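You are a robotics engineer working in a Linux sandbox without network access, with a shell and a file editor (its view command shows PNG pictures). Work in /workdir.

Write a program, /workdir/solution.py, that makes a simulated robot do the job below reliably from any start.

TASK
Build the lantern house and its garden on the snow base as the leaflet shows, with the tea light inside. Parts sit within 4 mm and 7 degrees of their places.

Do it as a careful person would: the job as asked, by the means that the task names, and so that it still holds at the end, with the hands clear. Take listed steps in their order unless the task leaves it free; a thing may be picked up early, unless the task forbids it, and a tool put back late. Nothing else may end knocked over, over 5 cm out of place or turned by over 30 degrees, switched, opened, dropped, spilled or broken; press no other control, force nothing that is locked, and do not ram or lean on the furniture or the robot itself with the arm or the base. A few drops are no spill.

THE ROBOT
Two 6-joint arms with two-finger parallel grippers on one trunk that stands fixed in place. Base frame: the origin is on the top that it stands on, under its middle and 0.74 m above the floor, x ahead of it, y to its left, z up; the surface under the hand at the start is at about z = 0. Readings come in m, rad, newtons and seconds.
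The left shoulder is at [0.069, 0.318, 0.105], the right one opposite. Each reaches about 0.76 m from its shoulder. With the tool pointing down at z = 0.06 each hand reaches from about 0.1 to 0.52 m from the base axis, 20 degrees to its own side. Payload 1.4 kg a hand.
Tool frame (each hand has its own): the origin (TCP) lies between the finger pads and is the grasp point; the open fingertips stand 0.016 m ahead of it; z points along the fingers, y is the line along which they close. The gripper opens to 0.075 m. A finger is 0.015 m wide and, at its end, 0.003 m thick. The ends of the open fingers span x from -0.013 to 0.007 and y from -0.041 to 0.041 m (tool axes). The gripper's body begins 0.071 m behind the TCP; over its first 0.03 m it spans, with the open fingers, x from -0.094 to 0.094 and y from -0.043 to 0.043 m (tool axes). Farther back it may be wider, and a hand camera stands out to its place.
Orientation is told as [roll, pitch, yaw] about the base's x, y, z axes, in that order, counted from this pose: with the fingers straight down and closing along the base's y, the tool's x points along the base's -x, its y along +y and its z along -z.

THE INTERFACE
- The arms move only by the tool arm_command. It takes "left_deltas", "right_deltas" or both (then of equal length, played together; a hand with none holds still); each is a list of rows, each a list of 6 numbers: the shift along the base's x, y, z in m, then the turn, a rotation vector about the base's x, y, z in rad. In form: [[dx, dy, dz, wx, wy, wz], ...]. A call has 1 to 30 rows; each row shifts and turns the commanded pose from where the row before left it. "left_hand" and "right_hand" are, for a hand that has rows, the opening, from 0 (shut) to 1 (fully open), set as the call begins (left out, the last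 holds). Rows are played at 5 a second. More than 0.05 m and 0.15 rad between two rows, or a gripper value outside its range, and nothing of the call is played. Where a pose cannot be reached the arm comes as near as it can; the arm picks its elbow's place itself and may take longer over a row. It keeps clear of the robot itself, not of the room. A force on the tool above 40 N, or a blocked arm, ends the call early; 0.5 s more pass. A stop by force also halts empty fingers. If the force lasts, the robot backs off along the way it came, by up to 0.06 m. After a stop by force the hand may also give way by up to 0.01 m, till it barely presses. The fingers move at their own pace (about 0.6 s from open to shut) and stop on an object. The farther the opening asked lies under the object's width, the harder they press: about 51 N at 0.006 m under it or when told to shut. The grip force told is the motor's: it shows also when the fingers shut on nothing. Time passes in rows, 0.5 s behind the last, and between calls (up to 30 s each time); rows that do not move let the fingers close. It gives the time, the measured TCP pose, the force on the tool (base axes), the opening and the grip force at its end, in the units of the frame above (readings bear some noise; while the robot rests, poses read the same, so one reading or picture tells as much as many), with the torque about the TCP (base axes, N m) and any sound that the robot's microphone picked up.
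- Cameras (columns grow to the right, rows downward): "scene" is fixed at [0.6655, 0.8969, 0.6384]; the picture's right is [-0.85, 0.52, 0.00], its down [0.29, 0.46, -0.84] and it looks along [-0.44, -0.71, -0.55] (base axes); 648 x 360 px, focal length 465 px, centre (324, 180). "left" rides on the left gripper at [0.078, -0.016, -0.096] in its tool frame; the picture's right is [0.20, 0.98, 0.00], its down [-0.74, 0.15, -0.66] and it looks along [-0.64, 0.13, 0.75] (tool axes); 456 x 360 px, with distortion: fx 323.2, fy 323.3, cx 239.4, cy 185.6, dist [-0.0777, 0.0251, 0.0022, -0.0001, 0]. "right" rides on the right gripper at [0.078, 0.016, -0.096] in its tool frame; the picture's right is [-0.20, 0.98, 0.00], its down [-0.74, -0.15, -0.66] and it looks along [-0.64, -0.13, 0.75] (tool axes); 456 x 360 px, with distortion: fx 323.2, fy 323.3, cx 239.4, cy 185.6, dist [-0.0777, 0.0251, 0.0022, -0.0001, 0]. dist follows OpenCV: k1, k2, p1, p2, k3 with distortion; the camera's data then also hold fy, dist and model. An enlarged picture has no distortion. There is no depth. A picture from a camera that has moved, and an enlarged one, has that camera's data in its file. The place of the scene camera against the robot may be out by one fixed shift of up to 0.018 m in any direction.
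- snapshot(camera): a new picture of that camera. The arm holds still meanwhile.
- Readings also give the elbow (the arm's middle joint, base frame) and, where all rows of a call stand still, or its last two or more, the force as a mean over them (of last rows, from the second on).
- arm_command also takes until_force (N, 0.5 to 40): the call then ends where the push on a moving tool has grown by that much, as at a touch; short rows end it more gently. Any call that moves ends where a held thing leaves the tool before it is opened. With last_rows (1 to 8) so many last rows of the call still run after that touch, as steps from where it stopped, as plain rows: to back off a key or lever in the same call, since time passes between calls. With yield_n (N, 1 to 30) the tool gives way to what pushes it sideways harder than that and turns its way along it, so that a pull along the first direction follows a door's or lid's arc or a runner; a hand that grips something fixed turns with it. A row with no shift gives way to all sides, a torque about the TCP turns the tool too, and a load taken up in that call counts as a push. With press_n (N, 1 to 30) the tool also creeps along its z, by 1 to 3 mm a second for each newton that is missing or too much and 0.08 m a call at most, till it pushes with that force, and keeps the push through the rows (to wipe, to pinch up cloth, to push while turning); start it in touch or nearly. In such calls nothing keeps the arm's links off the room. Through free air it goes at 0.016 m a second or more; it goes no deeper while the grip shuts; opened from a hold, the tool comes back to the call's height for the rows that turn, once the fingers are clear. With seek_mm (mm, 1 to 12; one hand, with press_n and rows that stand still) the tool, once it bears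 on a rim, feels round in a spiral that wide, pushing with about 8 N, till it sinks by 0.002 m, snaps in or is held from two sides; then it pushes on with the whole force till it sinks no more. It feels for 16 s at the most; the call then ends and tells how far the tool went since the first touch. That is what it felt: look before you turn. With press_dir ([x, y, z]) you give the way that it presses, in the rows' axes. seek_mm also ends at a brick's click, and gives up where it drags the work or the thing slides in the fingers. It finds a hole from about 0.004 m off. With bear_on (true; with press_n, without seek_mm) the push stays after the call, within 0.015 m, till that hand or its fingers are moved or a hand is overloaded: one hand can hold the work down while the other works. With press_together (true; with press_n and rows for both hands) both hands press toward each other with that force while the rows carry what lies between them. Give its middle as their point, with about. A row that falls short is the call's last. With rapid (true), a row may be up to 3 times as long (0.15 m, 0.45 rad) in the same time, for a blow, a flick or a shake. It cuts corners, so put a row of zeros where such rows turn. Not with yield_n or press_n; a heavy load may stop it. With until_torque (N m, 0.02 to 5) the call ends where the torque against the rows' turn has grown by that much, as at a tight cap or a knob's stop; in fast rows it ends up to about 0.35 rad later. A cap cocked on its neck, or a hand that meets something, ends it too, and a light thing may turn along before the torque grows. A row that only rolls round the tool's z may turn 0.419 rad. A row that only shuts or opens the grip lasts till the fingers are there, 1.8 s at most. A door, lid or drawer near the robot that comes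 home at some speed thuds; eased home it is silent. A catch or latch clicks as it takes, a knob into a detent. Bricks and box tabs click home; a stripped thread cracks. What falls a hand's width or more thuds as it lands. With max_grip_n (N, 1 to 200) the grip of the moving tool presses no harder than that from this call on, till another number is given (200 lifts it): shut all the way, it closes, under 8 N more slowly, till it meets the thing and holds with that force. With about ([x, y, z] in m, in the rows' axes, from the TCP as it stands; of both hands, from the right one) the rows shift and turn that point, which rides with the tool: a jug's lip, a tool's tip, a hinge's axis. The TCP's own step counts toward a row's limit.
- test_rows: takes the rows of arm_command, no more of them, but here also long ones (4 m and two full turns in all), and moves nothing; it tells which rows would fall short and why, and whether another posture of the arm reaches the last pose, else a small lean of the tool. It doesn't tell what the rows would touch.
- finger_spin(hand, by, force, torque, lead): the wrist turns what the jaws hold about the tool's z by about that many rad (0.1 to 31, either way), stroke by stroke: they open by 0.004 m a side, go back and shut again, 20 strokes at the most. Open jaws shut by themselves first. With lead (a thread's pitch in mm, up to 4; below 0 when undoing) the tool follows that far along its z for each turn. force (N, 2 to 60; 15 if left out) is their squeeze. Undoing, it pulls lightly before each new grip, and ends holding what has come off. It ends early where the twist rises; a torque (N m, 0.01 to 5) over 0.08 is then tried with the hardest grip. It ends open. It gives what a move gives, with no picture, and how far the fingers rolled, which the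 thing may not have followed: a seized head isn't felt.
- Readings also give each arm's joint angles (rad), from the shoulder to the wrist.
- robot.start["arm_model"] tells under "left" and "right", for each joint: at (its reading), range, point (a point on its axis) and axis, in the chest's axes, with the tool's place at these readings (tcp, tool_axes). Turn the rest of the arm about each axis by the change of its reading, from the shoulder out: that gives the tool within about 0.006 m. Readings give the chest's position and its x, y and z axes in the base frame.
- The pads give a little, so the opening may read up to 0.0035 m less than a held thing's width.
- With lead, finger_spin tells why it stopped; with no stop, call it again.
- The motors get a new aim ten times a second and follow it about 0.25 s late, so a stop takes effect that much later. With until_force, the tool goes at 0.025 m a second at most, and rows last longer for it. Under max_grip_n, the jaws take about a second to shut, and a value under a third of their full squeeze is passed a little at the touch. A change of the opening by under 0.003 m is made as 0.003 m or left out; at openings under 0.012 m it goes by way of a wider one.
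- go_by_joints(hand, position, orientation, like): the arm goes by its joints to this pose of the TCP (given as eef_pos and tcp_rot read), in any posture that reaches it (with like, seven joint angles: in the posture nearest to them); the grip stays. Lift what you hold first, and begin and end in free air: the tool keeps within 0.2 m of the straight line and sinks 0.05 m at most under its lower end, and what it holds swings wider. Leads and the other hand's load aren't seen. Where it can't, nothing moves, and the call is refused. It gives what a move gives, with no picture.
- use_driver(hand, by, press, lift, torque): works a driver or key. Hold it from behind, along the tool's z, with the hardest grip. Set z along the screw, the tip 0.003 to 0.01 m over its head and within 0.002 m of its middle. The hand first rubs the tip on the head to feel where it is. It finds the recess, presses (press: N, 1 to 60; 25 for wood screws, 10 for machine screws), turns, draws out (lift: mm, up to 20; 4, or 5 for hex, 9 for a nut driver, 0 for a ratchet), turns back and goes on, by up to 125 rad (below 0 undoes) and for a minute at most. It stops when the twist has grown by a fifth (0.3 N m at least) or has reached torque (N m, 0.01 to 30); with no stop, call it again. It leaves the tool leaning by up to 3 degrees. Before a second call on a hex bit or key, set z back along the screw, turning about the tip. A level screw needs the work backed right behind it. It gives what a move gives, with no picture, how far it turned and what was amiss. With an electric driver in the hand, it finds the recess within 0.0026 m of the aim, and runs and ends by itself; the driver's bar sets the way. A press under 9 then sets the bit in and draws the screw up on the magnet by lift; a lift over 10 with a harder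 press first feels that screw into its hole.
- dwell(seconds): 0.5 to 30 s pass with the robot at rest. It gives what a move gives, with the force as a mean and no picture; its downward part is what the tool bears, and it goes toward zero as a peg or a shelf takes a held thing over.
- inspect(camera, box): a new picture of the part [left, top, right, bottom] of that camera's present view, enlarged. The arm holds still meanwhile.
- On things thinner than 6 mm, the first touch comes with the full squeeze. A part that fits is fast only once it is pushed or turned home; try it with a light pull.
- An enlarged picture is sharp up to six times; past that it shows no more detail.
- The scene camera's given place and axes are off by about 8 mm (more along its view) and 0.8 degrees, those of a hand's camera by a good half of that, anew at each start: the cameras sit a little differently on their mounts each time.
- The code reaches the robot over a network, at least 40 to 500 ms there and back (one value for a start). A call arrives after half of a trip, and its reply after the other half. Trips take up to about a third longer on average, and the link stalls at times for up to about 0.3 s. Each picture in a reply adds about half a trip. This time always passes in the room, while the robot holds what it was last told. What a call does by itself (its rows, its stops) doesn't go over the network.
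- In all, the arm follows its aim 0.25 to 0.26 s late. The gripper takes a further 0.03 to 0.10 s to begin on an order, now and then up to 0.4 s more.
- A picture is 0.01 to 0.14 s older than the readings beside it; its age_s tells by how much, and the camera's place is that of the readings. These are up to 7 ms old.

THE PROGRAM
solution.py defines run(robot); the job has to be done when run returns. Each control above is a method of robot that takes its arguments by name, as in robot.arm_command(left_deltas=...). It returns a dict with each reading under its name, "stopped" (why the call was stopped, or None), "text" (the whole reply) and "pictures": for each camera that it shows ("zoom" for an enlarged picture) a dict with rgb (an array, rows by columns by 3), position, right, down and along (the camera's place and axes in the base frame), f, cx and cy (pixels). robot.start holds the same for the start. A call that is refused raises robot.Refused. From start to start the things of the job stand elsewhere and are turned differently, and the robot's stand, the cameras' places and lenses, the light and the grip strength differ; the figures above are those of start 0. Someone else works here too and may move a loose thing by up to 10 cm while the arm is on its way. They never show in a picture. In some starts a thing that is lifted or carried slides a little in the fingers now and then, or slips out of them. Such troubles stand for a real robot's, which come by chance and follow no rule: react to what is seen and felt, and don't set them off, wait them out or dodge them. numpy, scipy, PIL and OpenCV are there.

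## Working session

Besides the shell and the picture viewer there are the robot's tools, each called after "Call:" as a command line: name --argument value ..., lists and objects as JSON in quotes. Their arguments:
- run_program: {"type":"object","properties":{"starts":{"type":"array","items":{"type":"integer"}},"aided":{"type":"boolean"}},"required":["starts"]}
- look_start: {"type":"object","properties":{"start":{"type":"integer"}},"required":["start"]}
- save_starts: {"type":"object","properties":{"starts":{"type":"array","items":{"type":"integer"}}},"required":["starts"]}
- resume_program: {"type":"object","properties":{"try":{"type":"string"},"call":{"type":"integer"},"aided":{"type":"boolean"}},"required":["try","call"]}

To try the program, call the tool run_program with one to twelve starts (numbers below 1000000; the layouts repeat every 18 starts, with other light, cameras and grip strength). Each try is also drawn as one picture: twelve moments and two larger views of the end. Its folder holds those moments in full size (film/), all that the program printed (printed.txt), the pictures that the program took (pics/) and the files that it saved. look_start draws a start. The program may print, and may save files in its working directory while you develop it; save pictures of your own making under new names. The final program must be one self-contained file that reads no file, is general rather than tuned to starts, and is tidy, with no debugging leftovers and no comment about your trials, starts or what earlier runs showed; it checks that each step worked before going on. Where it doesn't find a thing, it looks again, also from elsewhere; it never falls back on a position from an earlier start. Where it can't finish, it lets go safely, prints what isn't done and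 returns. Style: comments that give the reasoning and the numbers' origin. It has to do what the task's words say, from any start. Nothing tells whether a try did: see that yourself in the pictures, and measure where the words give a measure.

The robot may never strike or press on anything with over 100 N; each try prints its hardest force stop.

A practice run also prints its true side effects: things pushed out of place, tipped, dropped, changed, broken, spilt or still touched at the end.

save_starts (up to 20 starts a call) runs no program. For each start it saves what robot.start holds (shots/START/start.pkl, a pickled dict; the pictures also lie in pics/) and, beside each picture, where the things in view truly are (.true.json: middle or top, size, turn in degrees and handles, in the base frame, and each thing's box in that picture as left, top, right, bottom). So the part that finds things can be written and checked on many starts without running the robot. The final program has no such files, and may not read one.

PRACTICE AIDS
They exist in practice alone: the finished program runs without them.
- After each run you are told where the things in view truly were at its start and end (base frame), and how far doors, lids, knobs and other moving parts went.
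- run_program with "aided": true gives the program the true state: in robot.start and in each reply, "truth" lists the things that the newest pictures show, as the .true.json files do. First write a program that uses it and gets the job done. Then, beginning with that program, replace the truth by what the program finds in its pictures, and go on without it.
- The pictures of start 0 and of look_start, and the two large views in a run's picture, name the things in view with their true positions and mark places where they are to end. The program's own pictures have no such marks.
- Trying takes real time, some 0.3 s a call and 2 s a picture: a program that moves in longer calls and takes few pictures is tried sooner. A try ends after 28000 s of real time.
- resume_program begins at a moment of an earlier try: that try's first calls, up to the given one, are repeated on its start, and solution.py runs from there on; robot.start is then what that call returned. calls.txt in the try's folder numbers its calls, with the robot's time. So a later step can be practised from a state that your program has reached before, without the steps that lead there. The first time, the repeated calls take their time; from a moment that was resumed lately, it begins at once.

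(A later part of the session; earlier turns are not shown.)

View /tmp/m0.png

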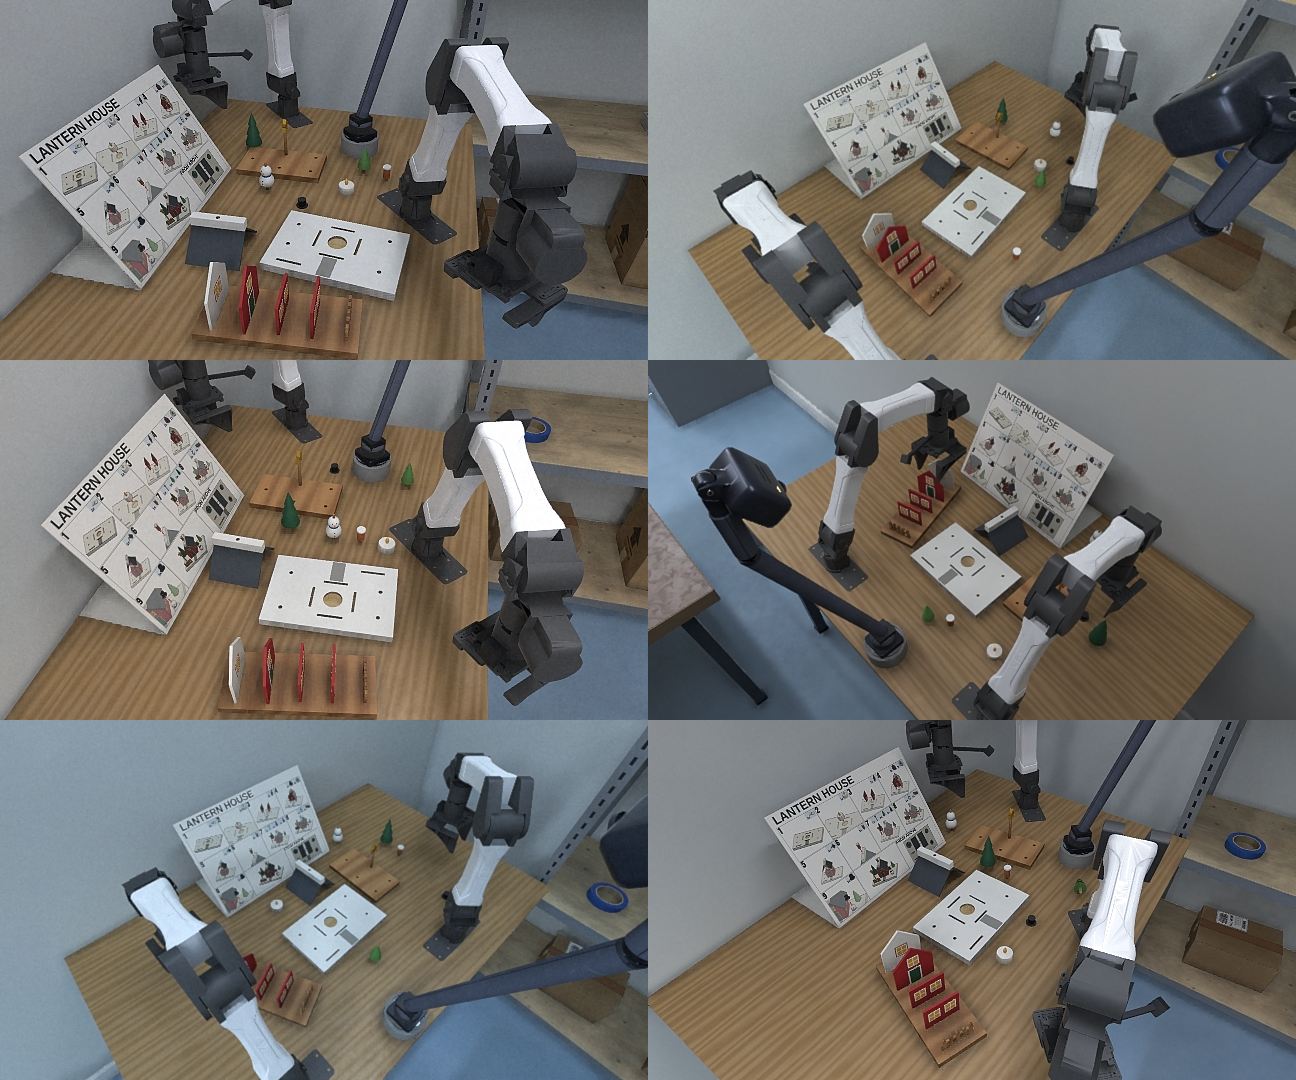

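View /tmp/m1.png

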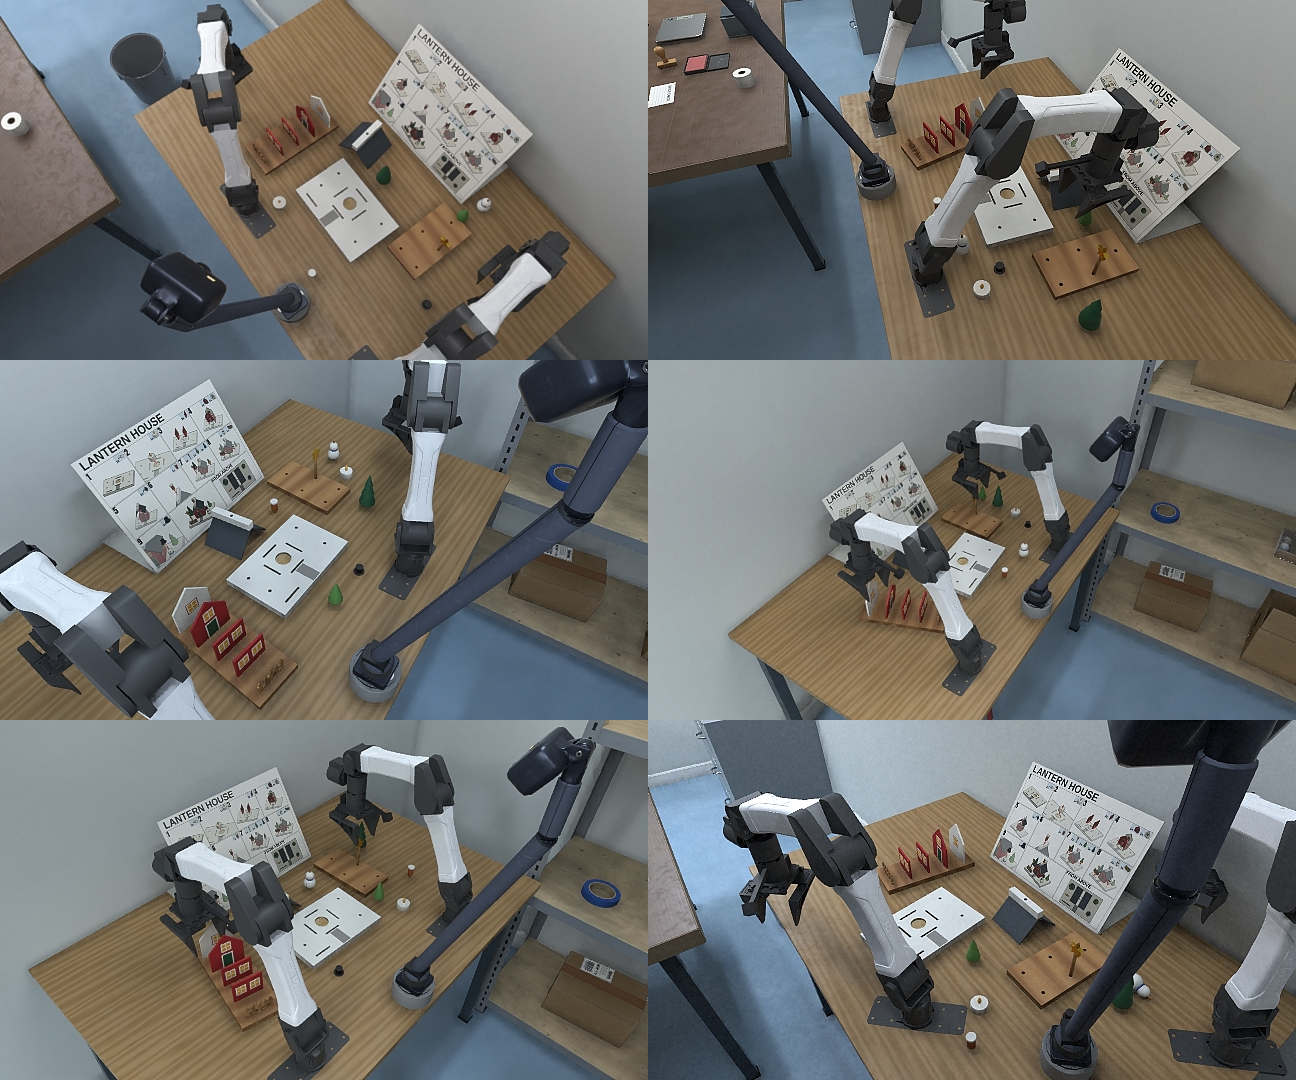

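View /tmp/m2.png

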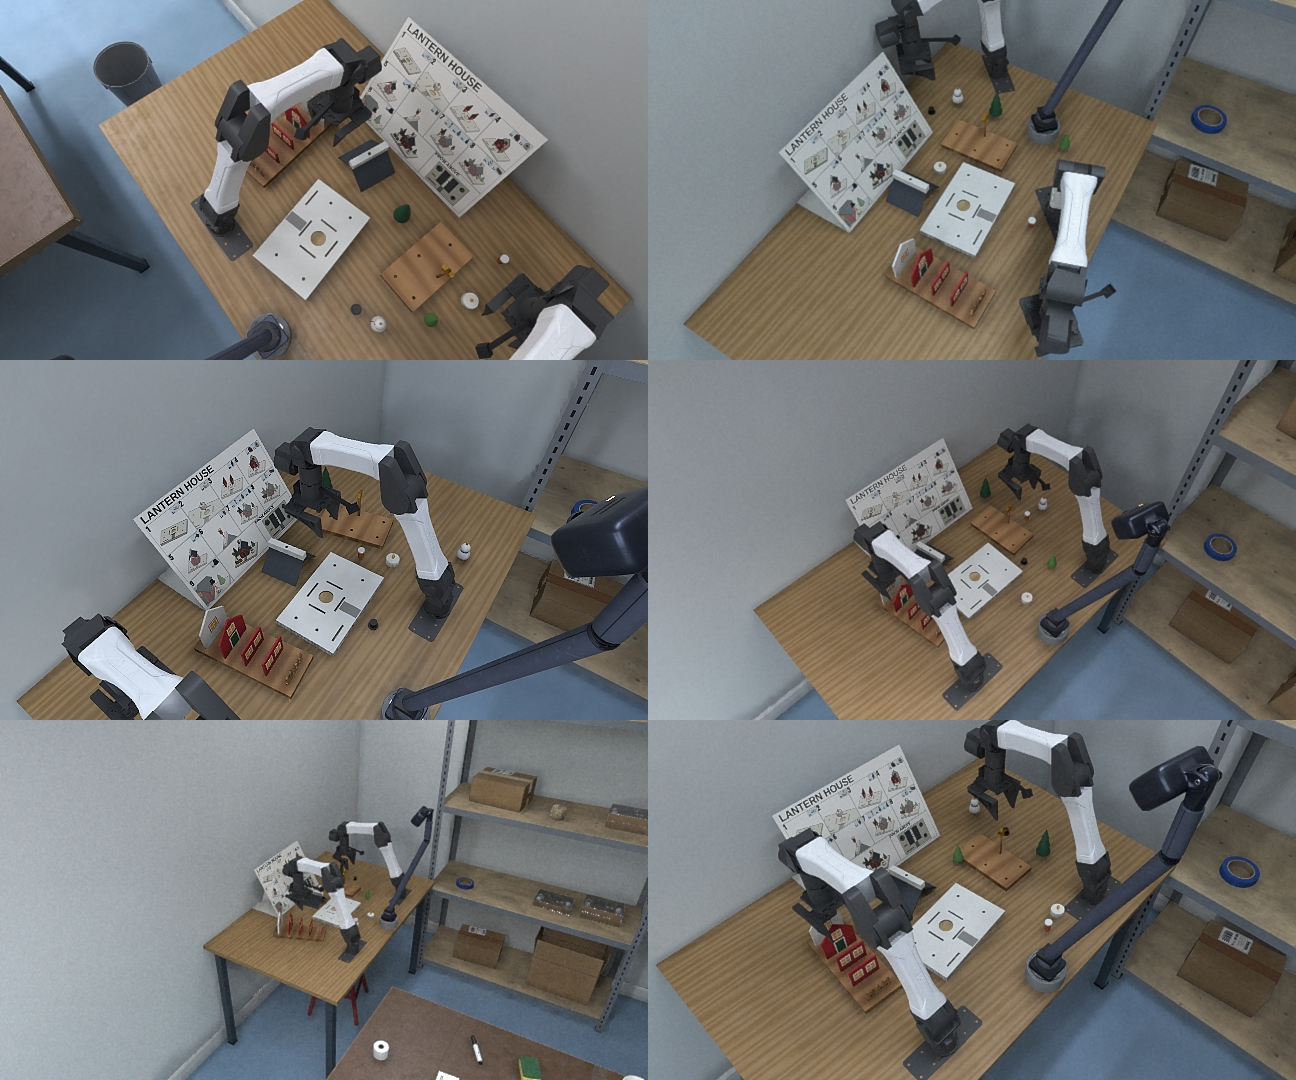

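```bash
cd /workdir; cat > solution.py <<'E'
import numpy as np
from PIL import Image
def run(robot):
    t=robot.start['truth']
    print(t if not isinstance(t,dict) else t.keys())
    L=[x for x in t if 'leaflet' in x['name']]
    print(L)
    boxes={0:[[19,65,231,291]]}
    p=robot.start['pictures']['scene']
    def proj(P):
        d=np.array(P)-p['position']; z=d@p['along']
        return np.array([p['cx']+p['f']*(d@p['right'])/z,p['cy']+p['f']*(d@p['down'])/z])
    c=proj(L[0]['centre']) if L else None
    print(c)
    r=robot.inspect(camera='scene',box=[int(c[0]-110),int(c[1]-110),int(c[0]+110),int(c[1]+110)])
    print(r['text'],{k:(v if k!='rgb' else v.shape) for k,v in r['pictures']['zoom'].items()})
    for dy in (-70,-15,40):
        for dx in (-55,45):
            r=robot.inspect(camera='scene',box=[max(0,int(c[0]+dx-54)),int(c[1]+dy-35),int(c[0]+dx+54),int(c[1]+dy+35)])
            print(r['text'],{k:(v if k!='rgb' else v.shape) for k,v in r['pictures']['zoom'].items()})
E
```

```text
(no output)
```

Call:
run_program --starts '[0]' --aided true

```text
start 0: the program ran to its end; ended at 1 s after 7 calls; force stops 0; side effects: none; picture: runs/002_start0/film.png
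truly, at the start (base frame, m): snow base middle [0.28, 0.32, 0.01], turned 131.0 degrees; battery tea light middle [0.142, 0.146, 0.019], turned 175.0 degrees; red door gable middle [0.491, 0.376, 0.066], turned -129.0 degrees; white back gable middle [0.533, 0.341, 0.066], turned -129.0 degrees; side wall middle [0.406, 0.445, 0.043], turned -129.0 degrees; side wall middle [0.448, 0.411, 0.043], turned -129.0 degrees; picket fence middle [0.363, 0.48, 0.029], turned -129.0 degrees; grey roof middle [0.467, 0.18, 0.04], turned -132.0 degrees; orange chimney middle [0.033, 0.16, 0.021], turned -120.0 degrees; tall fir tree middle [0.245, -0.149, 0.055], turned 54.0 degrees; small fir tree middle [0.059, 0.104, 0.038], turned 54.0 degrees; wooden snowman middle [0.299, 0.042, 0.038], turned 123.0 degrees; star post middle [0.196, -0.056, 0.063], turned -133.0 degrees; black top hat middle [0.259, 0.14, 0.009], turned -68.0 degrees; garden block middle [0.22, -0.03, 0.008], turned -133.0 degrees; lantern house leaflet middle [0.556, -0.004, 0.133], turned -135.0 degrees
truly, at the end (base frame, m): snow base middle [0.28, 0.32, 0.01], turned 131.0 degrees; battery tea light middle [0.142, 0.146, 0.019], turned 175.0 degrees; red door gable middle [0.491, 0.376, 0.066], turned -129.0 degrees; white back gable middle [0.533, 0.341, 0.066], turned -129.0 degrees; side wall middle [0.406, 0.445, 0.043], turned -129.0 degrees; side wall middle [0.448, 0.411, 0.043], turned -129.0 degrees; picket fence middle [0.363, 0.48, 0.029], turned -129.0 degrees; grey roof middle [0.467, 0.18, 0.04], turned -132.0 degrees; orange chimney middle [0.033, 0.16, 0.021], turned -120.0 degrees; tall fir tree middle [0.245, -0.149, 0.055], turned 54.0 degrees; small fir tree middle [0.059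, 0.104, 0.038], turned 54.0 degrees; wooden snowman middle [0.299, 0.042, 0.038], turned 123.0 degrees; star post middle [0.196, -0.056, 0.063], turned -133.0 degrees; black top hat middle [0.259, 0.14, 0.009], turned -68.0 degrees; garden block middle [0.22, -0.03, 0.008], turned -133.0 degrees; lantern house leaflet middle [0.556, -0.004, 0.133], turned -135.0 degrees
 'tilt': 0, 'foot_top_z': [0.0, 0.016]}, {'name': 'lantern house leaflet', 'centre': [0.556, -0.004, 0.133], 'size': [0.42, 0.193, 0.265], 'yaw': -135.0, 'tilt': 0, 'foot_top_z': [0.0, 0.265]}]
[{'name': 'lantern house leaflet', 'centre': [0.556, -0.004, 0.133], 'size': [0.42, 0.193, 0.265], 'yaw': -135.0, 'tilt': 0, 'foot_top_z': [0.0, 0.265]}]
[141.86579945 167.29389538]
1.64 times; it has an f, cx and cy of its own {'position': array([0.6655, 0.8969, 0.6384]), 'right': array([-0.8516,  0.5242,  0.    ]), 'down': array([ 0.286 ,  0.4647, -0.838 ]), 'along': array([-0.4393, -0.7136, -0.5457]), 'f': 760.3, 'cx': 530.2, 'cy': 201.3, 'age_s': 0.031, 'rgb': (360, 648, 3)}
5.14 times; it has an f, cx and cy of its own {'position': array([0.6655, 0.8969, 0.6384]), 'right': array([-0.8516,  0.5242,  0.    ]), 'down': array([ 0.286 ,  0.4647, -0.838 ]), 'along': array([-0.4393, -0.7136, -0.5457]), 'f': 2389.6, 'cx': 1548.0, 'cy': 606.9, 'age_s': 0.042, 'rgb': (360, 648, 3)}
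5.14 times; it has an f, cx and cy of its own {'position': array([0.6655, 0.8969, 0.6384]), 'right': array([-0.8516,  0.5242,  0.    ]), 'down': array([ 0.286 ,  0.4647, -0.838 ]), 'along': array([-0.4393, -0.7136, -0.5457]), 'f': 2389.6, 'cx': 1033.7, 'cy': 606.9, 'age_s': 0.032, 'rgb': (360, 648, 3)}
5.14 times; it has an f, cx and cy of its own {'position': array([0.6655, 0.8969, 0.6384]), 'right': array([-0.8516,  0.5242,  0.    ]), 'down': array([ 0.286 ,  0.4647, -0.838 ]), 'along': array([-0.4393, -0.7136, -0.5457]), 'f': 2389.6, 'cx': 1548.0, 'cy': 324.0, 'age_s': 0.033, 'rgb': (360, 648, 3)}
5.14 times; it has an f, cx and cy of its own {'position': array([0.6655, 0.8969, 0.6384]), 'right': array([-0.8516,  0.5242,  0.    ]), 'down': array([ 0.286 ,  0.4647, -0.838 ]), 'along': array([-0.4393, -0.7136, -0.5457]), 'f': 2389.6, 'cx': 1033.7, 'cy': 324.0, 'age_s': 0.023, 'rgb': (360, 648, 3)}
5.14 times; it has an f, cx and cy of its own {'position': array([0.6655, 0.8969, 0.6384]), 'right': array([-0.8516,  0.5242,  0.    ]), 'down': array([ 0.286 ,  0.4647, -0.838 ]), 'along': array([-0.4393, -0.7136, -0.5457]), 'f': 2389.6, 'cx': 1548.0, 'cy': 41.1, 'age_s': 0.047, 'rgb': (360, 648, 3)}
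5.14 times; it has an f, cx and cy of its own {'position': array([0.6655, 0.8969, 0.6384]), 'right': array([-0.8516,  0.5242,  0.    ]), 'down': array([ 0.286 ,  0.4647, -0.838 ]), 'along': array([-0.4393, -0.7136, -0.5457]), 'f': 2389.6, 'cx': 1033.7, 'cy': 41.1, 'age_s': 0.048, 'rgb': (360, 648, 3)}
```

```bash
cd /workdir; ls -R runs/002_start0; cat runs/002_start0/calls.txt; python3 -c "
from PIL import Image
import glob
f=sorted(glob.glob('runs/002_start0/pics/*zoom*.png'))
print(f)
W=Image.new('RGB',(648*2,360*3))
for i,x in enumerate(f[1:]):
    W.paste(Image.open(x),((i%2)*648,(i//2)*360))
W.save('/tmp/m0.png')
"
```

```text
runs/002_start0:
calls.txt
film
film.png
pics
printed.txt
solution.py

runs/002_start0/film:
00_0s.png
01_0s.png
02_0s.png
03_0s.png
04_0s.png
05_0s.png
06_1s.png
07_1s.png
08_1s.png
09_1s.png
10_1s.png
11_1s.png

runs/002_start0/pics:
000_left.json
000_left.png
000_right.json
000_right.png
000_scene.json
000_scene.png
001_zoom.json
001_zoom.png
002_zoom.json
002_zoom.png
003_zoom.json
003_zoom.png
004_zoom.json
004_zoom.png
005_zoom.json
005_zoom.png
006_zoom.json
006_zoom.png
007_zoom.json
007_zoom.png
1 0.1 s inspect
2 0.2 s inspect
3 0.2 s inspect
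4 0.3 s inspect
5 0.4 s inspect
6 0.5 s inspect
7 0.6 s inspect
['runs/002_start0/pics/001_zoom.png', 'runs/002_start0/pics/002_zoom.png', 'runs/002_start0/pics/003_zoom.png', 'runs/002_start0/pics/004_zoom.png', 'runs/002_start0/pics/005_zoom.png', 'runs/002_start0/pics/006_zoom.png', 'runs/002_start0/pics/007_zoom.png']
```

View /tmp/m0.png

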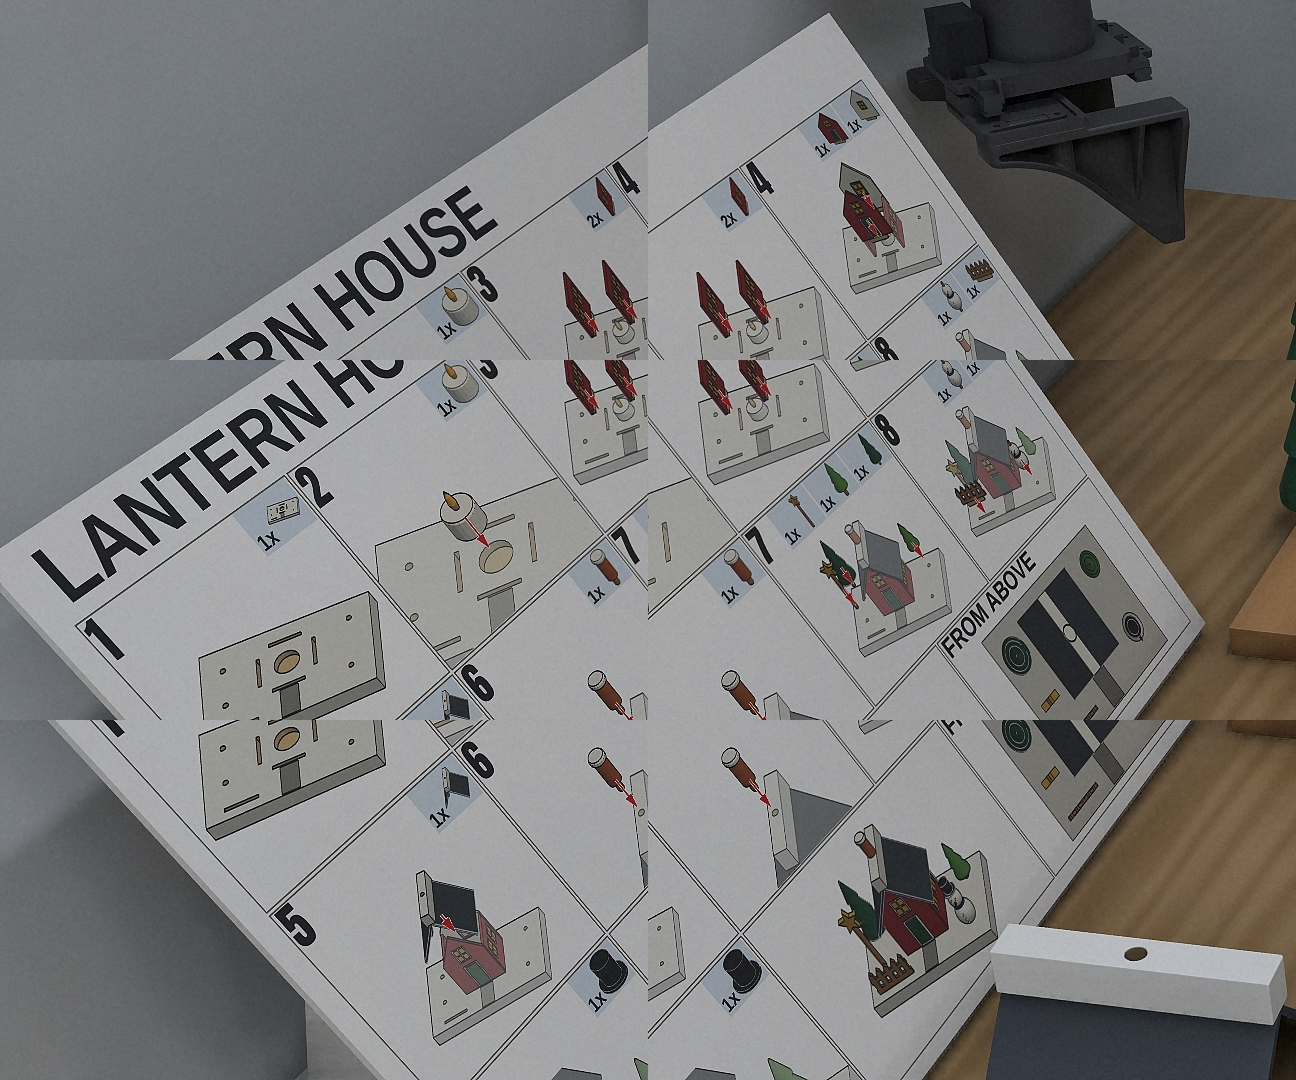

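View /workdir/runs/002_start0/film.png

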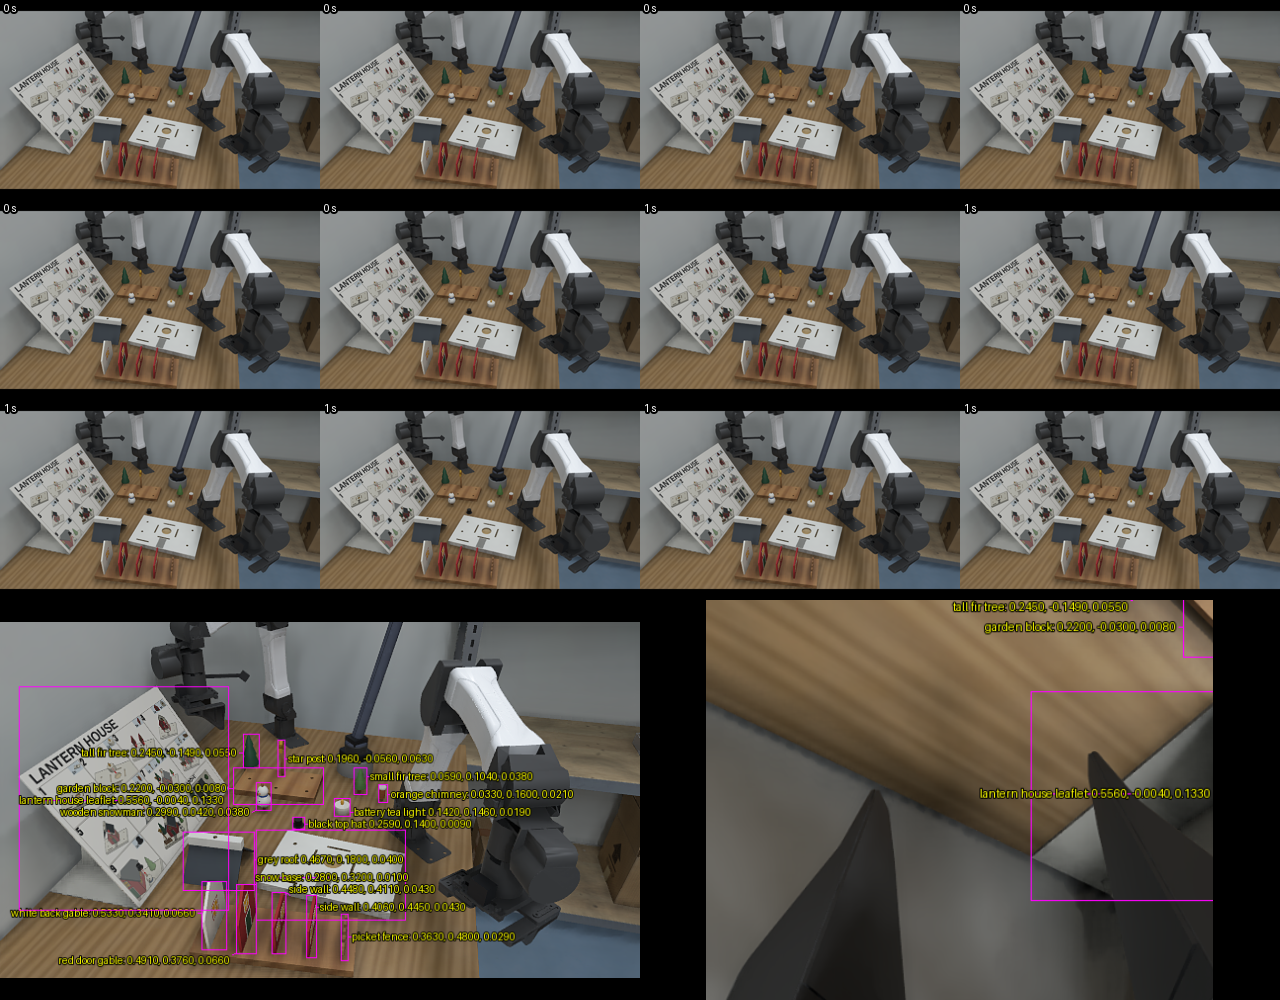

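```bash
cd /workdir; cat > solution.py <<'E'
import numpy as np, pickle, time
from PIL import Image
def run(robot):
    t=robot.start['truth']
    p=robot.start['pictures']['scene']
    def proj(P):
        d=np.array(P)-p['position']; z=d@p['along']
        return np.array([p['cx']+p['f']*(d@p['right'])/z,p['cy']+p['f']*(d@p['down'])/z]),z
    # raise both hands and swing them outward
    for k in range(1):
        r=robot.arm_command(left_deltas=[[0,0,0.03,0,0,0]]*4,right_deltas=[[0,0,0.03,0,0,0]]*4)
    print(r['text'], r['pictures'].keys())
    l=np.array(r['left_eef_pos']); q=np.array(r['right_eef_pos'])
    dl=(np.array([0.2,0.58,0.24])-l)/15; dr=(np.array([0.2,-0.58,0.24])-q)/15
    r=robot.arm_command(left_deltas=[list(dl)+[0,0,0]]*15,right_deltas=[list(dr)+[0,0,0]]*15)
    print(r['text'])
    r=robot.snapshot(camera='scene')
    t=r['truth']
    print([x['name'] for x in t])
    b=[x for x in t if x['name']=='snow base'][0]
    out={'truth':t,'zooms':[]}
    for x in t:
        if x['name'] in('garden block','wall block','lantern house leaflet','side wall'): continue
        c,z=proj(x['centre'])
        h=max(max(x['size'])*p['f']/z*0.6,30)
        rr=robot.inspect(camera='scene',box=[max(0,int(c[0]-h)),max(0,int(c[1]-h)),min(648,int(c[0]+h)),min(360,int(c[1]+h))])
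        out['zooms'].append((x['name'],rr['pictures']['zoom']))
    R=[x for x in t if 'roof' in x['name']][0]
    if abs(robot.start['right_eef_pos'][0]-0.3)<0.02: cc=[0.56,-0.02,0.133]
    else: cc=[0.645,b['centre'][1],0.133]
    c,z=proj(cc); h=0.27*p['f']/z
    n=int(np.ceil(2*h/72)); m=int(np.ceil(2*h/130))
    for i in range(n):
        for j in range(m):
            x0=int(c[0]-h+j*2*h/m); y0=int(c[1]-h+i*2*h/n)
            x0=min(max(x0,0),648-135); y0=min(max(y0,0),360-75)
            rr=robot.inspect(camera='scene',box=[x0,y0,x0+135,y0+75])
            out['zooms'].append(('leaf',rr['pictures']['zoom']))
    pickle.dump(out,open('out.pkl','wb'))
E
```

```text
(no output)
```

Call:
run_program --starts '[8,11,12,26]' --aided true

```text
start 8: the program ran to its end; ended at 13 s after 23 calls; force stops 0; side effects: none; picture: runs/003_start8/film.png
truly, at the start (base frame, m): snow base middle [0.306, -0.15, 0.01], turned -92.0 degrees; battery tea light middle [0.359, -0.516, 0.019], turned -133.0 degrees; red door gable middle [0.329, 0.096, 0.066], turned -96.0 degrees; white back gable middle [0.384, 0.09, 0.066], turned -96.0 degrees; side wall middle [0.22, 0.109, 0.043], turned -96.0 degrees; side wall middle [0.275, 0.102, 0.043], turned -96.0 degrees; picket fence middle [0.165, 0.115, 0.029], turned -96.0 degrees; grey roof middle [0.475, -0.15, 0.04], turned -85.0 degrees; orange chimney middle [0.444, -0.278, 0.021], turned -137.0 degrees; tall fir tree middle [0.246, -0.431, 0.055], turned -83.0 degrees; small fir tree middle [0.156, -0.112, 0.038], turned -89.0 degrees; wooden snowman middle [0.427, -0.556, 0.038], turned -46.0 degrees; star post middle [0.418, -0.443, 0.063], turned -94.0 degrees; black top hat middle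 [0.155, -0.222, 0.009], turned -4.0 degrees; wall block middle [0.28, 0.102, 0.008], turned -96.0 degrees; garden block middle [0.42, -0.408, 0.008], turned -94.0 degrees
truly, at the end (base frame, m): snow base middle [0.306, -0.15, 0.01], turned -92.0 degrees; battery tea light middle [0.359, -0.516, 0.019], turned -133.0 degrees; red door gable middle [0.329, 0.096, 0.066], turned -96.0 degrees; white back gable middle [0.384, 0.09, 0.066], turned -96.0 degrees; side wall middle [0.22, 0.109, 0.043], turned -96.0 degrees; side wall middle [0.275, 0.102, 0.043], turned -96.0 degrees; picket fence middle [0.165, 0.115, 0.029], turned -96.0 degrees; grey roof middle [0.475, -0.15, 0.04], turned -85.0 degrees; orange chimney middle [0.444, -0.278, 0.021], turned -137.0 degrees; tall fir tree middle [0.246, -0.431, 0.055], turned -83.0 degrees; small fir tree middle [0.156, -0.112, 0.038], turned -89.0 degrees; wooden snowman middle [0.427, -0.556, 0.038], turned -46.0 degrees; star post middle [0.418, -0.443, 0.063], turned -94.0 degrees; black top hat middle [0.155, -0.222, 0.009], turned -4.0 degrees; wall block middle [0.28, 0.102, 0.008], turned -96.0 degrees; garden block middle [0.42, -0.408, 0.008], turned -94.0 degrees
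time: 1.1
left_eef_pos: [0.3968, 0.2969, 0.149]
left_tcp_rot: [-0.002, 0.01, 0.002]
left_wrist_force: [-0.6, -0.9, -0.5]
left_moment: [0.02, -0.03, -0.01]
left_finger_gap: 0.0751
left_finger_force: 0.1
left_joint angles: [0.007, 0.454, 0.0, 1.171, 1.527, 1.569, 0.009]
left_elbow: [0.1961, 0.2988, 0.342]
left hand out of reach, approached as far as the arm can: row 2 (row 2: joint 4 at its end (1 is at the shoulder); short by 0.023 m and 0.0 rad)
right_eef_pos: [0.1914, -0.6286, 0.1654]
right_tcp_rot: [-0.033, -0.004, -0.003]
right_wrist_force: [-0.2, 0.6, -0.5]
right_moment: [0.0, -0.02, -0.02]
right_finger_gap: 0.0751
right_finger_force: 0.0
right_joint angles: [-1.075, 0.386, 0.0, 1.199, 1.525, 1.583, -1.072]
right_elbow: [0.117, -0.405, 0.3502]
right hand out of reach, approached as far as the arm can: row 2 (row 2: joint 4 at its end (1 is at the shoulder); short by 0.014 m and 0.0 rad)
left joints allow a turn about the tool's z of: [2.094, -2.094]
right joints allow a turn about the tool's z of: [0.175, -0.873]
chest position: [-0.0, 0.0, 0.105]
chest axes: [[1.0, 0.0, 0.0], [0.0, 1.0, 0.0], [0.0, 0.0, 1.0]] dict_keys([])
time: 2.4
left_eef_pos: [0.373, 0.3349, 0.16]
left_tcp_rot: [-0.001, 0.011, 0.005]
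left_wrist_force: [4.4, 0.6, 1.7]
left_moment: [0.0, 0.02, 0.01]
left_finger_gap: 0.0751
left_finger_force: 0.1
left_joint angles: [-0.099, 0.363, 0.0, 1.257, 1.532, 1.571, -0.094]
left_elbow: [0.1731, 0.311, 0.3521]
right_eef_pos: [0.1917, -0.626, 0.1664]
right_tcp_rot: [-0.03, -0.002, -0.003]
right_wrist_force: [0.8, -1.2, -0.3]
right_moment: [0.01, -0.01, -0.02]
right_finger_gap: 0.0751
right_finger_force: 0.1
right_joint angles: [-1.072, 0.38, 0.0, 1.206, 1.529, 1.583, -1.068]
right_elbow: [0.117, -0.4039, 0.3501]
right hand out of reach, approached as far as the arm can: row 2 (row 2: joint 4 at its end (1 is at the shoulder); short by 0.007 m and 0.0 rad)
left joints allow a turn about the tool's z of: [1.92, -2.269]
right joints allow a turn about the tool's z of: [0.175, -0.873]
chest position: [-0.0, 0.0, 0.105]
chest axes: [[1.0, 0.0, 0.0], [0.0, 1.0, 0.0], [0.0, 0.0, 1.0]]
['snow base', 'battery tea light', 'red door gable', 'white back gable', 'side wall', 'side wall', 'picket fence', 'grey roof', 'orange chimney', 'tall fir tree', 'small fir tree', 'wooden snowman', 'star post', 'black top hat', 'wall block', 'garden block']

start 11: the program ran to its end; ended at 6 s after 21 calls; force stops 0; side effects: none; picture: runs/003_start11/film.png
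truly, at the start (base frame, m): snow base middle [0.3, 0.341, 0.01], turned -38.0 degrees; battery tea light middle [0.093, 0.176, 0.019], turned -163.0 degrees; red door gable middle [0.578, 0.353, 0.066], turned -143.0 degrees; white back gable middle [0.611, 0.309, 0.066], turned -143.0 degrees; side wall middle [0.512, 0.441, 0.043], turned -143.0 degrees; side wall middle [0.545, 0.397, 0.043], turned -143.0 degrees; picket fence middle [0.479, 0.485, 0.029], turned -143.0 degrees; grey roof middle [0.362, 0.097, 0.04], turned -48.0 degrees; orange chimney middle [0.0, 0.18, 0.021], turned -46.0 degrees; tall fir tree middle [0.137, -0.114, 0.055], turned -33.0 degrees; small fir tree middle [0.215, 0.206, 0.038], turned -73.0 degrees; wooden snowman middle [0.183, -0.154, 0.016], turned -168.0 degrees; star post middle [0.192, -0.013, 0.063], turned -137.0 degrees; black top hat middle [0.095, -0.009, 0.009], turned -9.0 degrees; garden block middle [0.218, 0.011, 0.008], turned -137.0 degrees; lantern house leaflet middle [0.556, -0.004, 0.133], turned -135.0 degrees
truly, at the end (base frame, m): snow base middle [0.3, 0.341, 0.01], turned -38.0 degrees; battery tea light middle [0.093, 0.176, 0.019], turned -163.0 degrees; red door gable middle [0.578, 0.353, 0.066], turned -143.0 degrees; white back gable middle [0.611, 0.309, 0.066], turned -143.0 degrees; side wall middle [0.512, 0.441, 0.043], turned -143.0 degrees; side wall middle [0.545, 0.397, 0.043], turned -143.0 degrees; picket fence middle [0.479, 0.485, 0.029], turned -143.0 degrees; grey roof middle [0.362, 0.097, 0.04], turned -48.0 degrees; orange chimney middle [0.0, 0.18, 0.021], turned -46.0 degrees; tall fir tree middle [0.137, -0.114, 0.055], turned -33.0 degrees; small fir tree middle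 [0.215, 0.206, 0.038], turned -73.0 degrees; wooden snowman middle [0.183, -0.154, 0.016], turned -168.0 degrees; star post middle [0.192, -0.013, 0.063], turned -137.0 degrees; black top hat middle [0.095, -0.009, 0.009], turned -9.0 degrees; garden block middle [0.218, 0.011, 0.008], turned -137.0 degrees; lantern house leaflet middle [0.556, -0.004, 0.133], turned -135.0 degrees
time: 1.0
left_eef_pos: [0.1898, 0.6316, 0.1644]
left_tcp_rot: [0.025, -0.009, 0.003]
left_wrist_force: [-0.4, -2.7, -1.4]
left_moment: [0.01, 0.0, 0.0]
left_finger_gap: 0.075
left_finger_force: 0.1
left_joint angles: [-1.086, 0.4, 0.0, 1.187, 1.531, 1.576, -1.082]
left_elbow: [0.117, 0.408, 0.3478]
left hand out of reach, approached as far as the arm can: row 2 (row 2: joint 4 at its end (1 is at the shoulder); short by 0.015 m and 0.0 rad)
right_eef_pos: [0.297, -0.2424, 0.1749]
right_tcp_rot: [0.003, 0.014, 0.001]
right_wrist_force: [-0.6, -0.8, -0.7]
right_moment: [0.02, -0.03, 0.02]
right_finger_gap: 0.075
right_finger_force: 0.1
right_joint angles: [0.199, 0.084, 0.0, 1.543, 1.529, 1.566, 0.197]
right_elbow: [0.1008, -0.2919, 0.368]
right hand out of reach, approached as far as the arm can: row 2 (row 2: joint 4 at its end (1 is at the shoulder); short by 0.011 m and 0.0 rad)
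left joints allow a turn about the tool's z of: [0.873, -0.175]
right joints allow a turn about the tool's z of: [1.745, -2.094]
chest position: [0.0, 0.0, 0.105]
chest axes: [[1.0, 0.0, 0.0], [0.0, 1.0, 0.0], [0.0, 0.0, 1.0]] dict_keys([])
time: 1.8
left_eef_pos: [0.1897, 0.6291, 0.1644]
left_tcp_rot: [0.023, -0.007, 0.003]
left_wrist_force: [-0.2, 0.9, 0.4]
left_moment: [0.04, -0.01, -0.02]
left_finger_gap: 0.075
left_finger_force: 0.1
left_joint angles: [-1.084, 0.391, 0.0, 1.197, 1.531, 1.576, -1.08]
left_elbow: [0.1159, 0.4059, 0.3489]
right_eef_pos: [0.2948, -0.2524, 0.1753]
right_tcp_rot: [0.004, 0.012, 0.003]
right_wrist_force: [-0.5, 0.2, -0.8]
right_moment: [-0.03, -0.02, -0.05]
right_finger_gap: 0.075
right_finger_force: 0.1
right_joint angles: [0.166, 0.068, 0.0, 1.557, 1.529, 1.566, 0.164]
right_elbow: [0.0971, -0.2942, 0.3678]
right hand out of reach, approached as far as the arm can: row 1 (row 1: joint 4 at its end (1 is at the shoulder); short by 0.012 m and 0.0 rad)
left joints allow a turn about the tool's z of: [0.873, 0.0]
right joints allow a turn about the tool's z of: [1.571, -1.92]
chest position: [0.0, 0.0, 0.105]
chest axes: [[1.0, 0.0, 0.0], [0.0, 1.0, 0.0], [0.0, 0.0, 1.0]]
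['snow base', 'battery tea light', 'red door gable', 'white back gable', 'side wall', 'side wall', 'picket fence', 'grey roof', 'orange chimney', 'tall fir tree', 'small fir tree', 'wooden snowman', 'star post', 'black top hat', 'garden block', 'lantern house leaflet']

start 12: the program ran to its end; ended at 6 s after 23 calls; force stops 0; side effects: none; picture: runs/003_start12/film.png
truly, at the start (base frame, m): snow base middle [0.222, 0.124, 0.01], turned -167.0 degrees; battery tea light middle [0.423, -0.234, 0.019], turned 19.0 degrees; red door gable middle [0.38, 0.391, 0.066], turned -82.0 degrees; white back gable middle [0.434, 0.399, 0.066], turned -82.0 degrees; side wall middle [0.271, 0.376, 0.043], turned -82.0 degrees; side wall middle [0.325, 0.384, 0.043], turned -82.0 degrees; picket fence middle [0.216, 0.369, 0.029], turned -82.0 degrees; grey roof middle [0.462, 0.191, 0.04], turned -98.0 degrees; orange chimney middle [0.551, -0.214, 0.021], turned 63.0 degrees; tall fir tree middle [0.436, 0.025, 0.055], turned 55.0 degrees; small fir tree middle [0.317, -0.206, 0.038], turned 157.0 degrees; wooden snowman middle [0.213, -0.136, 0.038], turned -148.0 degrees; star post middle [0.401, -0.144, 0.063], turned -89.0 degrees; black top hat middle [0.197, -0.079, 0.009], turned -77.0 degrees; wall block middle [0.33, 0.384, 0.008], turned -82.0 degrees; garden block middle [0.401, -0.109, 0.008], turned -89.0 degrees
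truly, at the end (base frame, m): snow base middle [0.222, 0.124, 0.01], turned -167.0 degrees; battery tea light middle [0.423, -0.234, 0.019], turned 19.0 degrees; red door gable middle [0.38, 0.391, 0.066], turned -82.0 degrees; white back gable middle [0.434, 0.399, 0.066], turned -82.0 degrees; side wall middle [0.271, 0.376, 0.043], turned -82.0 degrees; side wall middle [0.325, 0.384, 0.043], turned -82.0 degrees; picket fence middle [0.216, 0.369, 0.029], turned -82.0 degrees; grey roof middle [0.462, 0.191, 0.04], turned -98.0 degrees; orange chimney middle [0.551, -0.214, 0.021], turned 63.0 degrees; tall fir tree middle [0.436, 0.025, 0.055], turned 55.0 degrees; small fir tree middle [0.317, -0.206, 0.038], turned 157.0 degrees; wooden snowman middle [0.213, -0.136, 0.038], turned -148.0 degrees; star post middle [0.401, -0.144, 0.063], turned -89.0 degrees; black top hat middle [0.197, -0.079, 0.009], turned -77.0 degrees; wall block middle [0.33, 0.384, 0.008], turned -82.0 degrees; garden block middle [0.401, -0.109, 0.008], turned -89.0 degrees
time: 0.8
left_eef_pos: [0.398, 0.2961, 0.1453]
left_tcp_rot: [-0.009, 0.003, 0.0]
left_wrist_force: [1.5, -0.1, 0.3]
left_moment: [-0.01, -0.02, 0.02]
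left_finger_gap: 0.0751
left_finger_force: 0.0
left_joint angles: [0.007, 0.449, 0.0, 1.194, 1.504, 1.562, 0.007]
left_elbow: [0.1942, 0.299, 0.3429]
right_eef_pos: [0.3964, -0.2971, 0.1442]
right_tcp_rot: [0.005, 0.03, -0.002]
right_wrist_force: [3.1, 0.0, -0.3]
right_moment: [-0.05, 0.0, 0.0]
right_finger_gap: 0.0751
right_finger_force: 0.0
right_joint angles: [0.005, 0.468, 0.0, 1.175, 1.529, 1.566, 0.007]
right_elbow: [0.1989, -0.2989, 0.3412]
right hand out of reach, approached as far as the arm can: row 1 (row 1: joint 4 at its end (1 is at the shoulder); short by 0.006 m and 0.0 rad)
left joints allow a turn about the tool's z of: [2.094, -2.094]
right joints allow a turn about the tool's z of: [2.094, -2.094]
chest position: [0.0, -0.0001, 0.1051]
chest axes: [[1.0, 0.0, 0.0], [0.0, 1.0, 0.0], [0.0, 0.0, 1.0]] dict_keys([])
time: 2.0
left_eef_pos: [0.3629, 0.3523, 0.1604]
left_tcp_rot: [-0.007, 0.009, 0.002]
left_wrist_force: [1.9, -0.4, 1.4]
left_moment: [-0.01, 0.0, 0.04]
left_finger_gap: 0.0751
left_finger_force: 0.2
left_joint angles: [-0.152, 0.328, 0.0, 1.302, 1.522, 1.566, -0.152]
left_elbow: [0.164, 0.316, 0.3549]
right_eef_pos: [0.3648, -0.3419, 0.1568]
right_tcp_rot: [0.007, 0.026, -0.005]
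right_wrist_force: [2.9, -0.9, 2.2]
right_moment: [0.02, 0.01, 0.01]
right_finger_gap: 0.0751
right_finger_force: 0.0
right_joint angles: [-0.122, 0.346, 0.0, 1.297, 1.527, 1.566, -0.117]
right_elbow: [0.1688, -0.313, 0.3531]
right hand out of reach, approached as far as the arm can: row 3 (row 3: joint 4 at its end (1 is at the shoulder); short by 0.013 m and 0.0 rad)
left joints allow a turn about the tool's z of: [1.92, -2.269]
right joints allow a turn about the tool's z of: [2.269, -1.92]
chest position: [0.0, -0.0001, 0.1051]
chest axes: [[1.0, 0.0, 0.0], [0.0, 1.0, 0.0], [0.0, 0.0, 1.0]]
['snow base', 'battery tea light', 'red door gable', 'white back gable', 'side wall', 'side wall', 'picket fence', 'grey roof', 'orange chimney', 'tall fir tree', 'small fir tree', 'wooden snowman', 'star post', 'black top hat', 'wall block', 'garden block']

start 26: the program ran to its end; ended at 9 s after 21 calls; force stops 0; side effects: none; picture: runs/003_start26/film.png
truly, at the start (base frame, m): snow base middle [0.306, -0.15, 0.01], turned -92.0 degrees; battery tea light middle [0.359, -0.516, 0.019], turned -133.0 degrees; red door gable middle [0.329, 0.096, 0.066], turned -96.0 degrees; white back gable middle [0.384, 0.09, 0.066], turned -96.0 degrees; side wall middle [0.22, 0.109, 0.043], turned -96.0 degrees; side wall middle [0.275, 0.102, 0.043], turned -96.0 degrees; picket fence middle [0.165, 0.115, 0.029], turned -96.0 degrees; grey roof middle [0.475, -0.15, 0.04], turned -85.0 degrees; orange chimney middle [0.444, -0.278, 0.021], turned -137.0 degrees; tall fir tree middle [0.246, -0.431, 0.055], turned -83.0 degrees; small fir tree middle [0.156, -0.112, 0.038], turned -89.0 degrees; wooden snowman middle [0.427, -0.556, 0.038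], turned -46.0 degrees; star post middle [0.418, -0.443, 0.063], turned -94.0 degrees; black top hat middle [0.155, -0.222, 0.009], turned -4.0 degrees; wall block middle [0.28, 0.102, 0.008], turned -96.0 degrees; garden block middle [0.42, -0.408, 0.008], turned -94.0 degrees
truly, at the end (base frame, m): snow base middle [0.306, -0.15, 0.01], turned -92.0 degrees; battery tea light middle [0.359, -0.516, 0.019], turned -133.0 degrees; red door gable middle [0.329, 0.096, 0.066], turned -96.0 degrees; white back gable middle [0.384, 0.09, 0.066], turned -96.0 degrees; side wall middle [0.22, 0.109, 0.043], turned -96.0 degrees; side wall middle [0.275, 0.102, 0.043], turned -96.0 degrees; picket fence middle [0.165, 0.115, 0.029], turned -96.0 degrees; grey roof middle [0.475, -0.15, 0.04], turned -85.0 degrees; orange chimney middle [0.444, -0.278, 0.021], turned -137.0 degrees; tall fir tree middle [0.246, -0.431, 0.055], turned -83.0 degrees; small fir tree middle [0.156, -0.112, 0.038], turned -89.0 degrees; wooden snowman middle [0.427, -0.556, 0.038], turned -46.0 degrees; star post middle [0.418, -0.443, 0.063], turned -94.0 degrees; black top hat middle [0.155, -0.222, 0.009], turned -4.0 degrees; wall block middle [0.28, 0.102, 0.008], turned -96.0 degrees; garden block middle [0.42, -0.408, 0.008], turned -94.0 degrees
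time: 1.1
left_eef_pos: [0.3973, 0.2968, 0.1498]
left_tcp_rot: [-0.002, 0.01, 0.002]
left_wrist_force: [-0.6, -1.0, -1.5]
left_moment: [0.02, 0.01, -0.02]
left_finger_gap: 0.075
left_finger_force: 0.1
left_joint angles: [0.007, 0.456, 0.0, 1.168, 1.531, 1.569, 0.009]
left_elbow: [0.1959, 0.299, 0.3422]
left hand out of reach, approached as far as the arm can: row 2 (row 2: joint 4 at its end (1 is at the shoulder); short by 0.025 m and 0.0 rad)
right_eef_pos: [0.19, -0.6272, 0.1668]
right_tcp_rot: [-0.031, -0.004, -0.007]
right_wrist_force: [-1.1, 1.9, -1.3]
right_moment: [-0.03, -0.02, -0.03]
right_finger_gap: 0.075
right_finger_force: 0.1
right_joint angles: [-1.077, 0.38, 0.0, 1.203, 1.529, 1.583, -1.072]
right_elbow: [0.1159, -0.4039, 0.35]
right hand out of reach, approached as far as the arm can: row 2 (row 2: joint 4 at its end (1 is at the shoulder); short by 0.012 m and 0.0 rad)
left joints allow a turn about the tool's z of: [2.094, -2.094]
right joints allow a turn about the tool's z of: [0.175, -0.873]
chest position: [0.0001, 0.0, 0.1051]
chest axes: [[1.0, 0.0, 0.0], [0.0, 1.0, 0.0], [0.0, 0.0, 1.0]] dict_keys([])
time: 2.2
left_eef_pos: [0.3723, 0.3333, 0.1584]
left_tcp_rot: [-0.002, 0.019, 0.003]
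left_wrist_force: [-1.6, -0.7, -0.6]
left_moment: [0.02, -0.06, 0.04]
left_finger_gap: 0.075
left_finger_force: 0.0
left_joint angles: [-0.094, 0.367, 0.0, 1.26, 1.534, 1.571, -0.091]
left_elbow: [0.174, 0.3109, 0.3521]
right_eef_pos: [0.1911, -0.6259, 0.1667]
right_tcp_rot: [-0.031, -0.002, -0.004]
right_wrist_force: [1.2, -0.5, 0.6]
right_moment: [-0.01, 0.0, -0.01]
right_finger_gap: 0.075
right_finger_force: 0.1
right_joint angles: [-1.072, 0.379, 0.0, 1.206, 1.529, 1.583, -1.068]
right_elbow: [0.116, -0.403, 0.3498]
right hand out of reach, approached as far as the arm can: row 2 (row 2: joint 4 at its end (1 is at the shoulder); short by 0.008 m and 0.0 rad)
left joints allow a turn about the tool's z of: [1.92, -2.269]
right joints allow a turn about the tool's z of: [0.175, -0.873]
chest position: [0.0001, 0.0, 0.1051]
chest axes: [[1.0, 0.0, 0.0], [0.0, 1.0, 0.0], [0.0, 0.0, 1.0]]
['snow base', 'battery tea light', 'red door gable', 'white back gable', 'side wall', 'side wall', 'picket fence', 'grey roof', 'orange chimney', 'tall fir tree', 'small fir tree', 'wooden snowman', 'star post', 'black top hat', 'wall block', 'garden block']
```

```bash
cd /workdir; ls runs/*/
```

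```text
runs/002_start0/:
calls.txt
film
film.png
pics
printed.txt
solution.py

runs/003_start11/:
calls.txt
film
film.png
out.pkl
pics
printed.txt
solution.py

runs/003_start12/:
calls.txt
film
film.png
out.pkl
pics
printed.txt
solution.py

runs/003_start26/:
calls.txt
film
film.png
out.pkl
pics
printed.txt
solution.py

runs/003_start8/:
calls.txt
film
film.png
out.pkl
pics
printed.txt
solution.py
```

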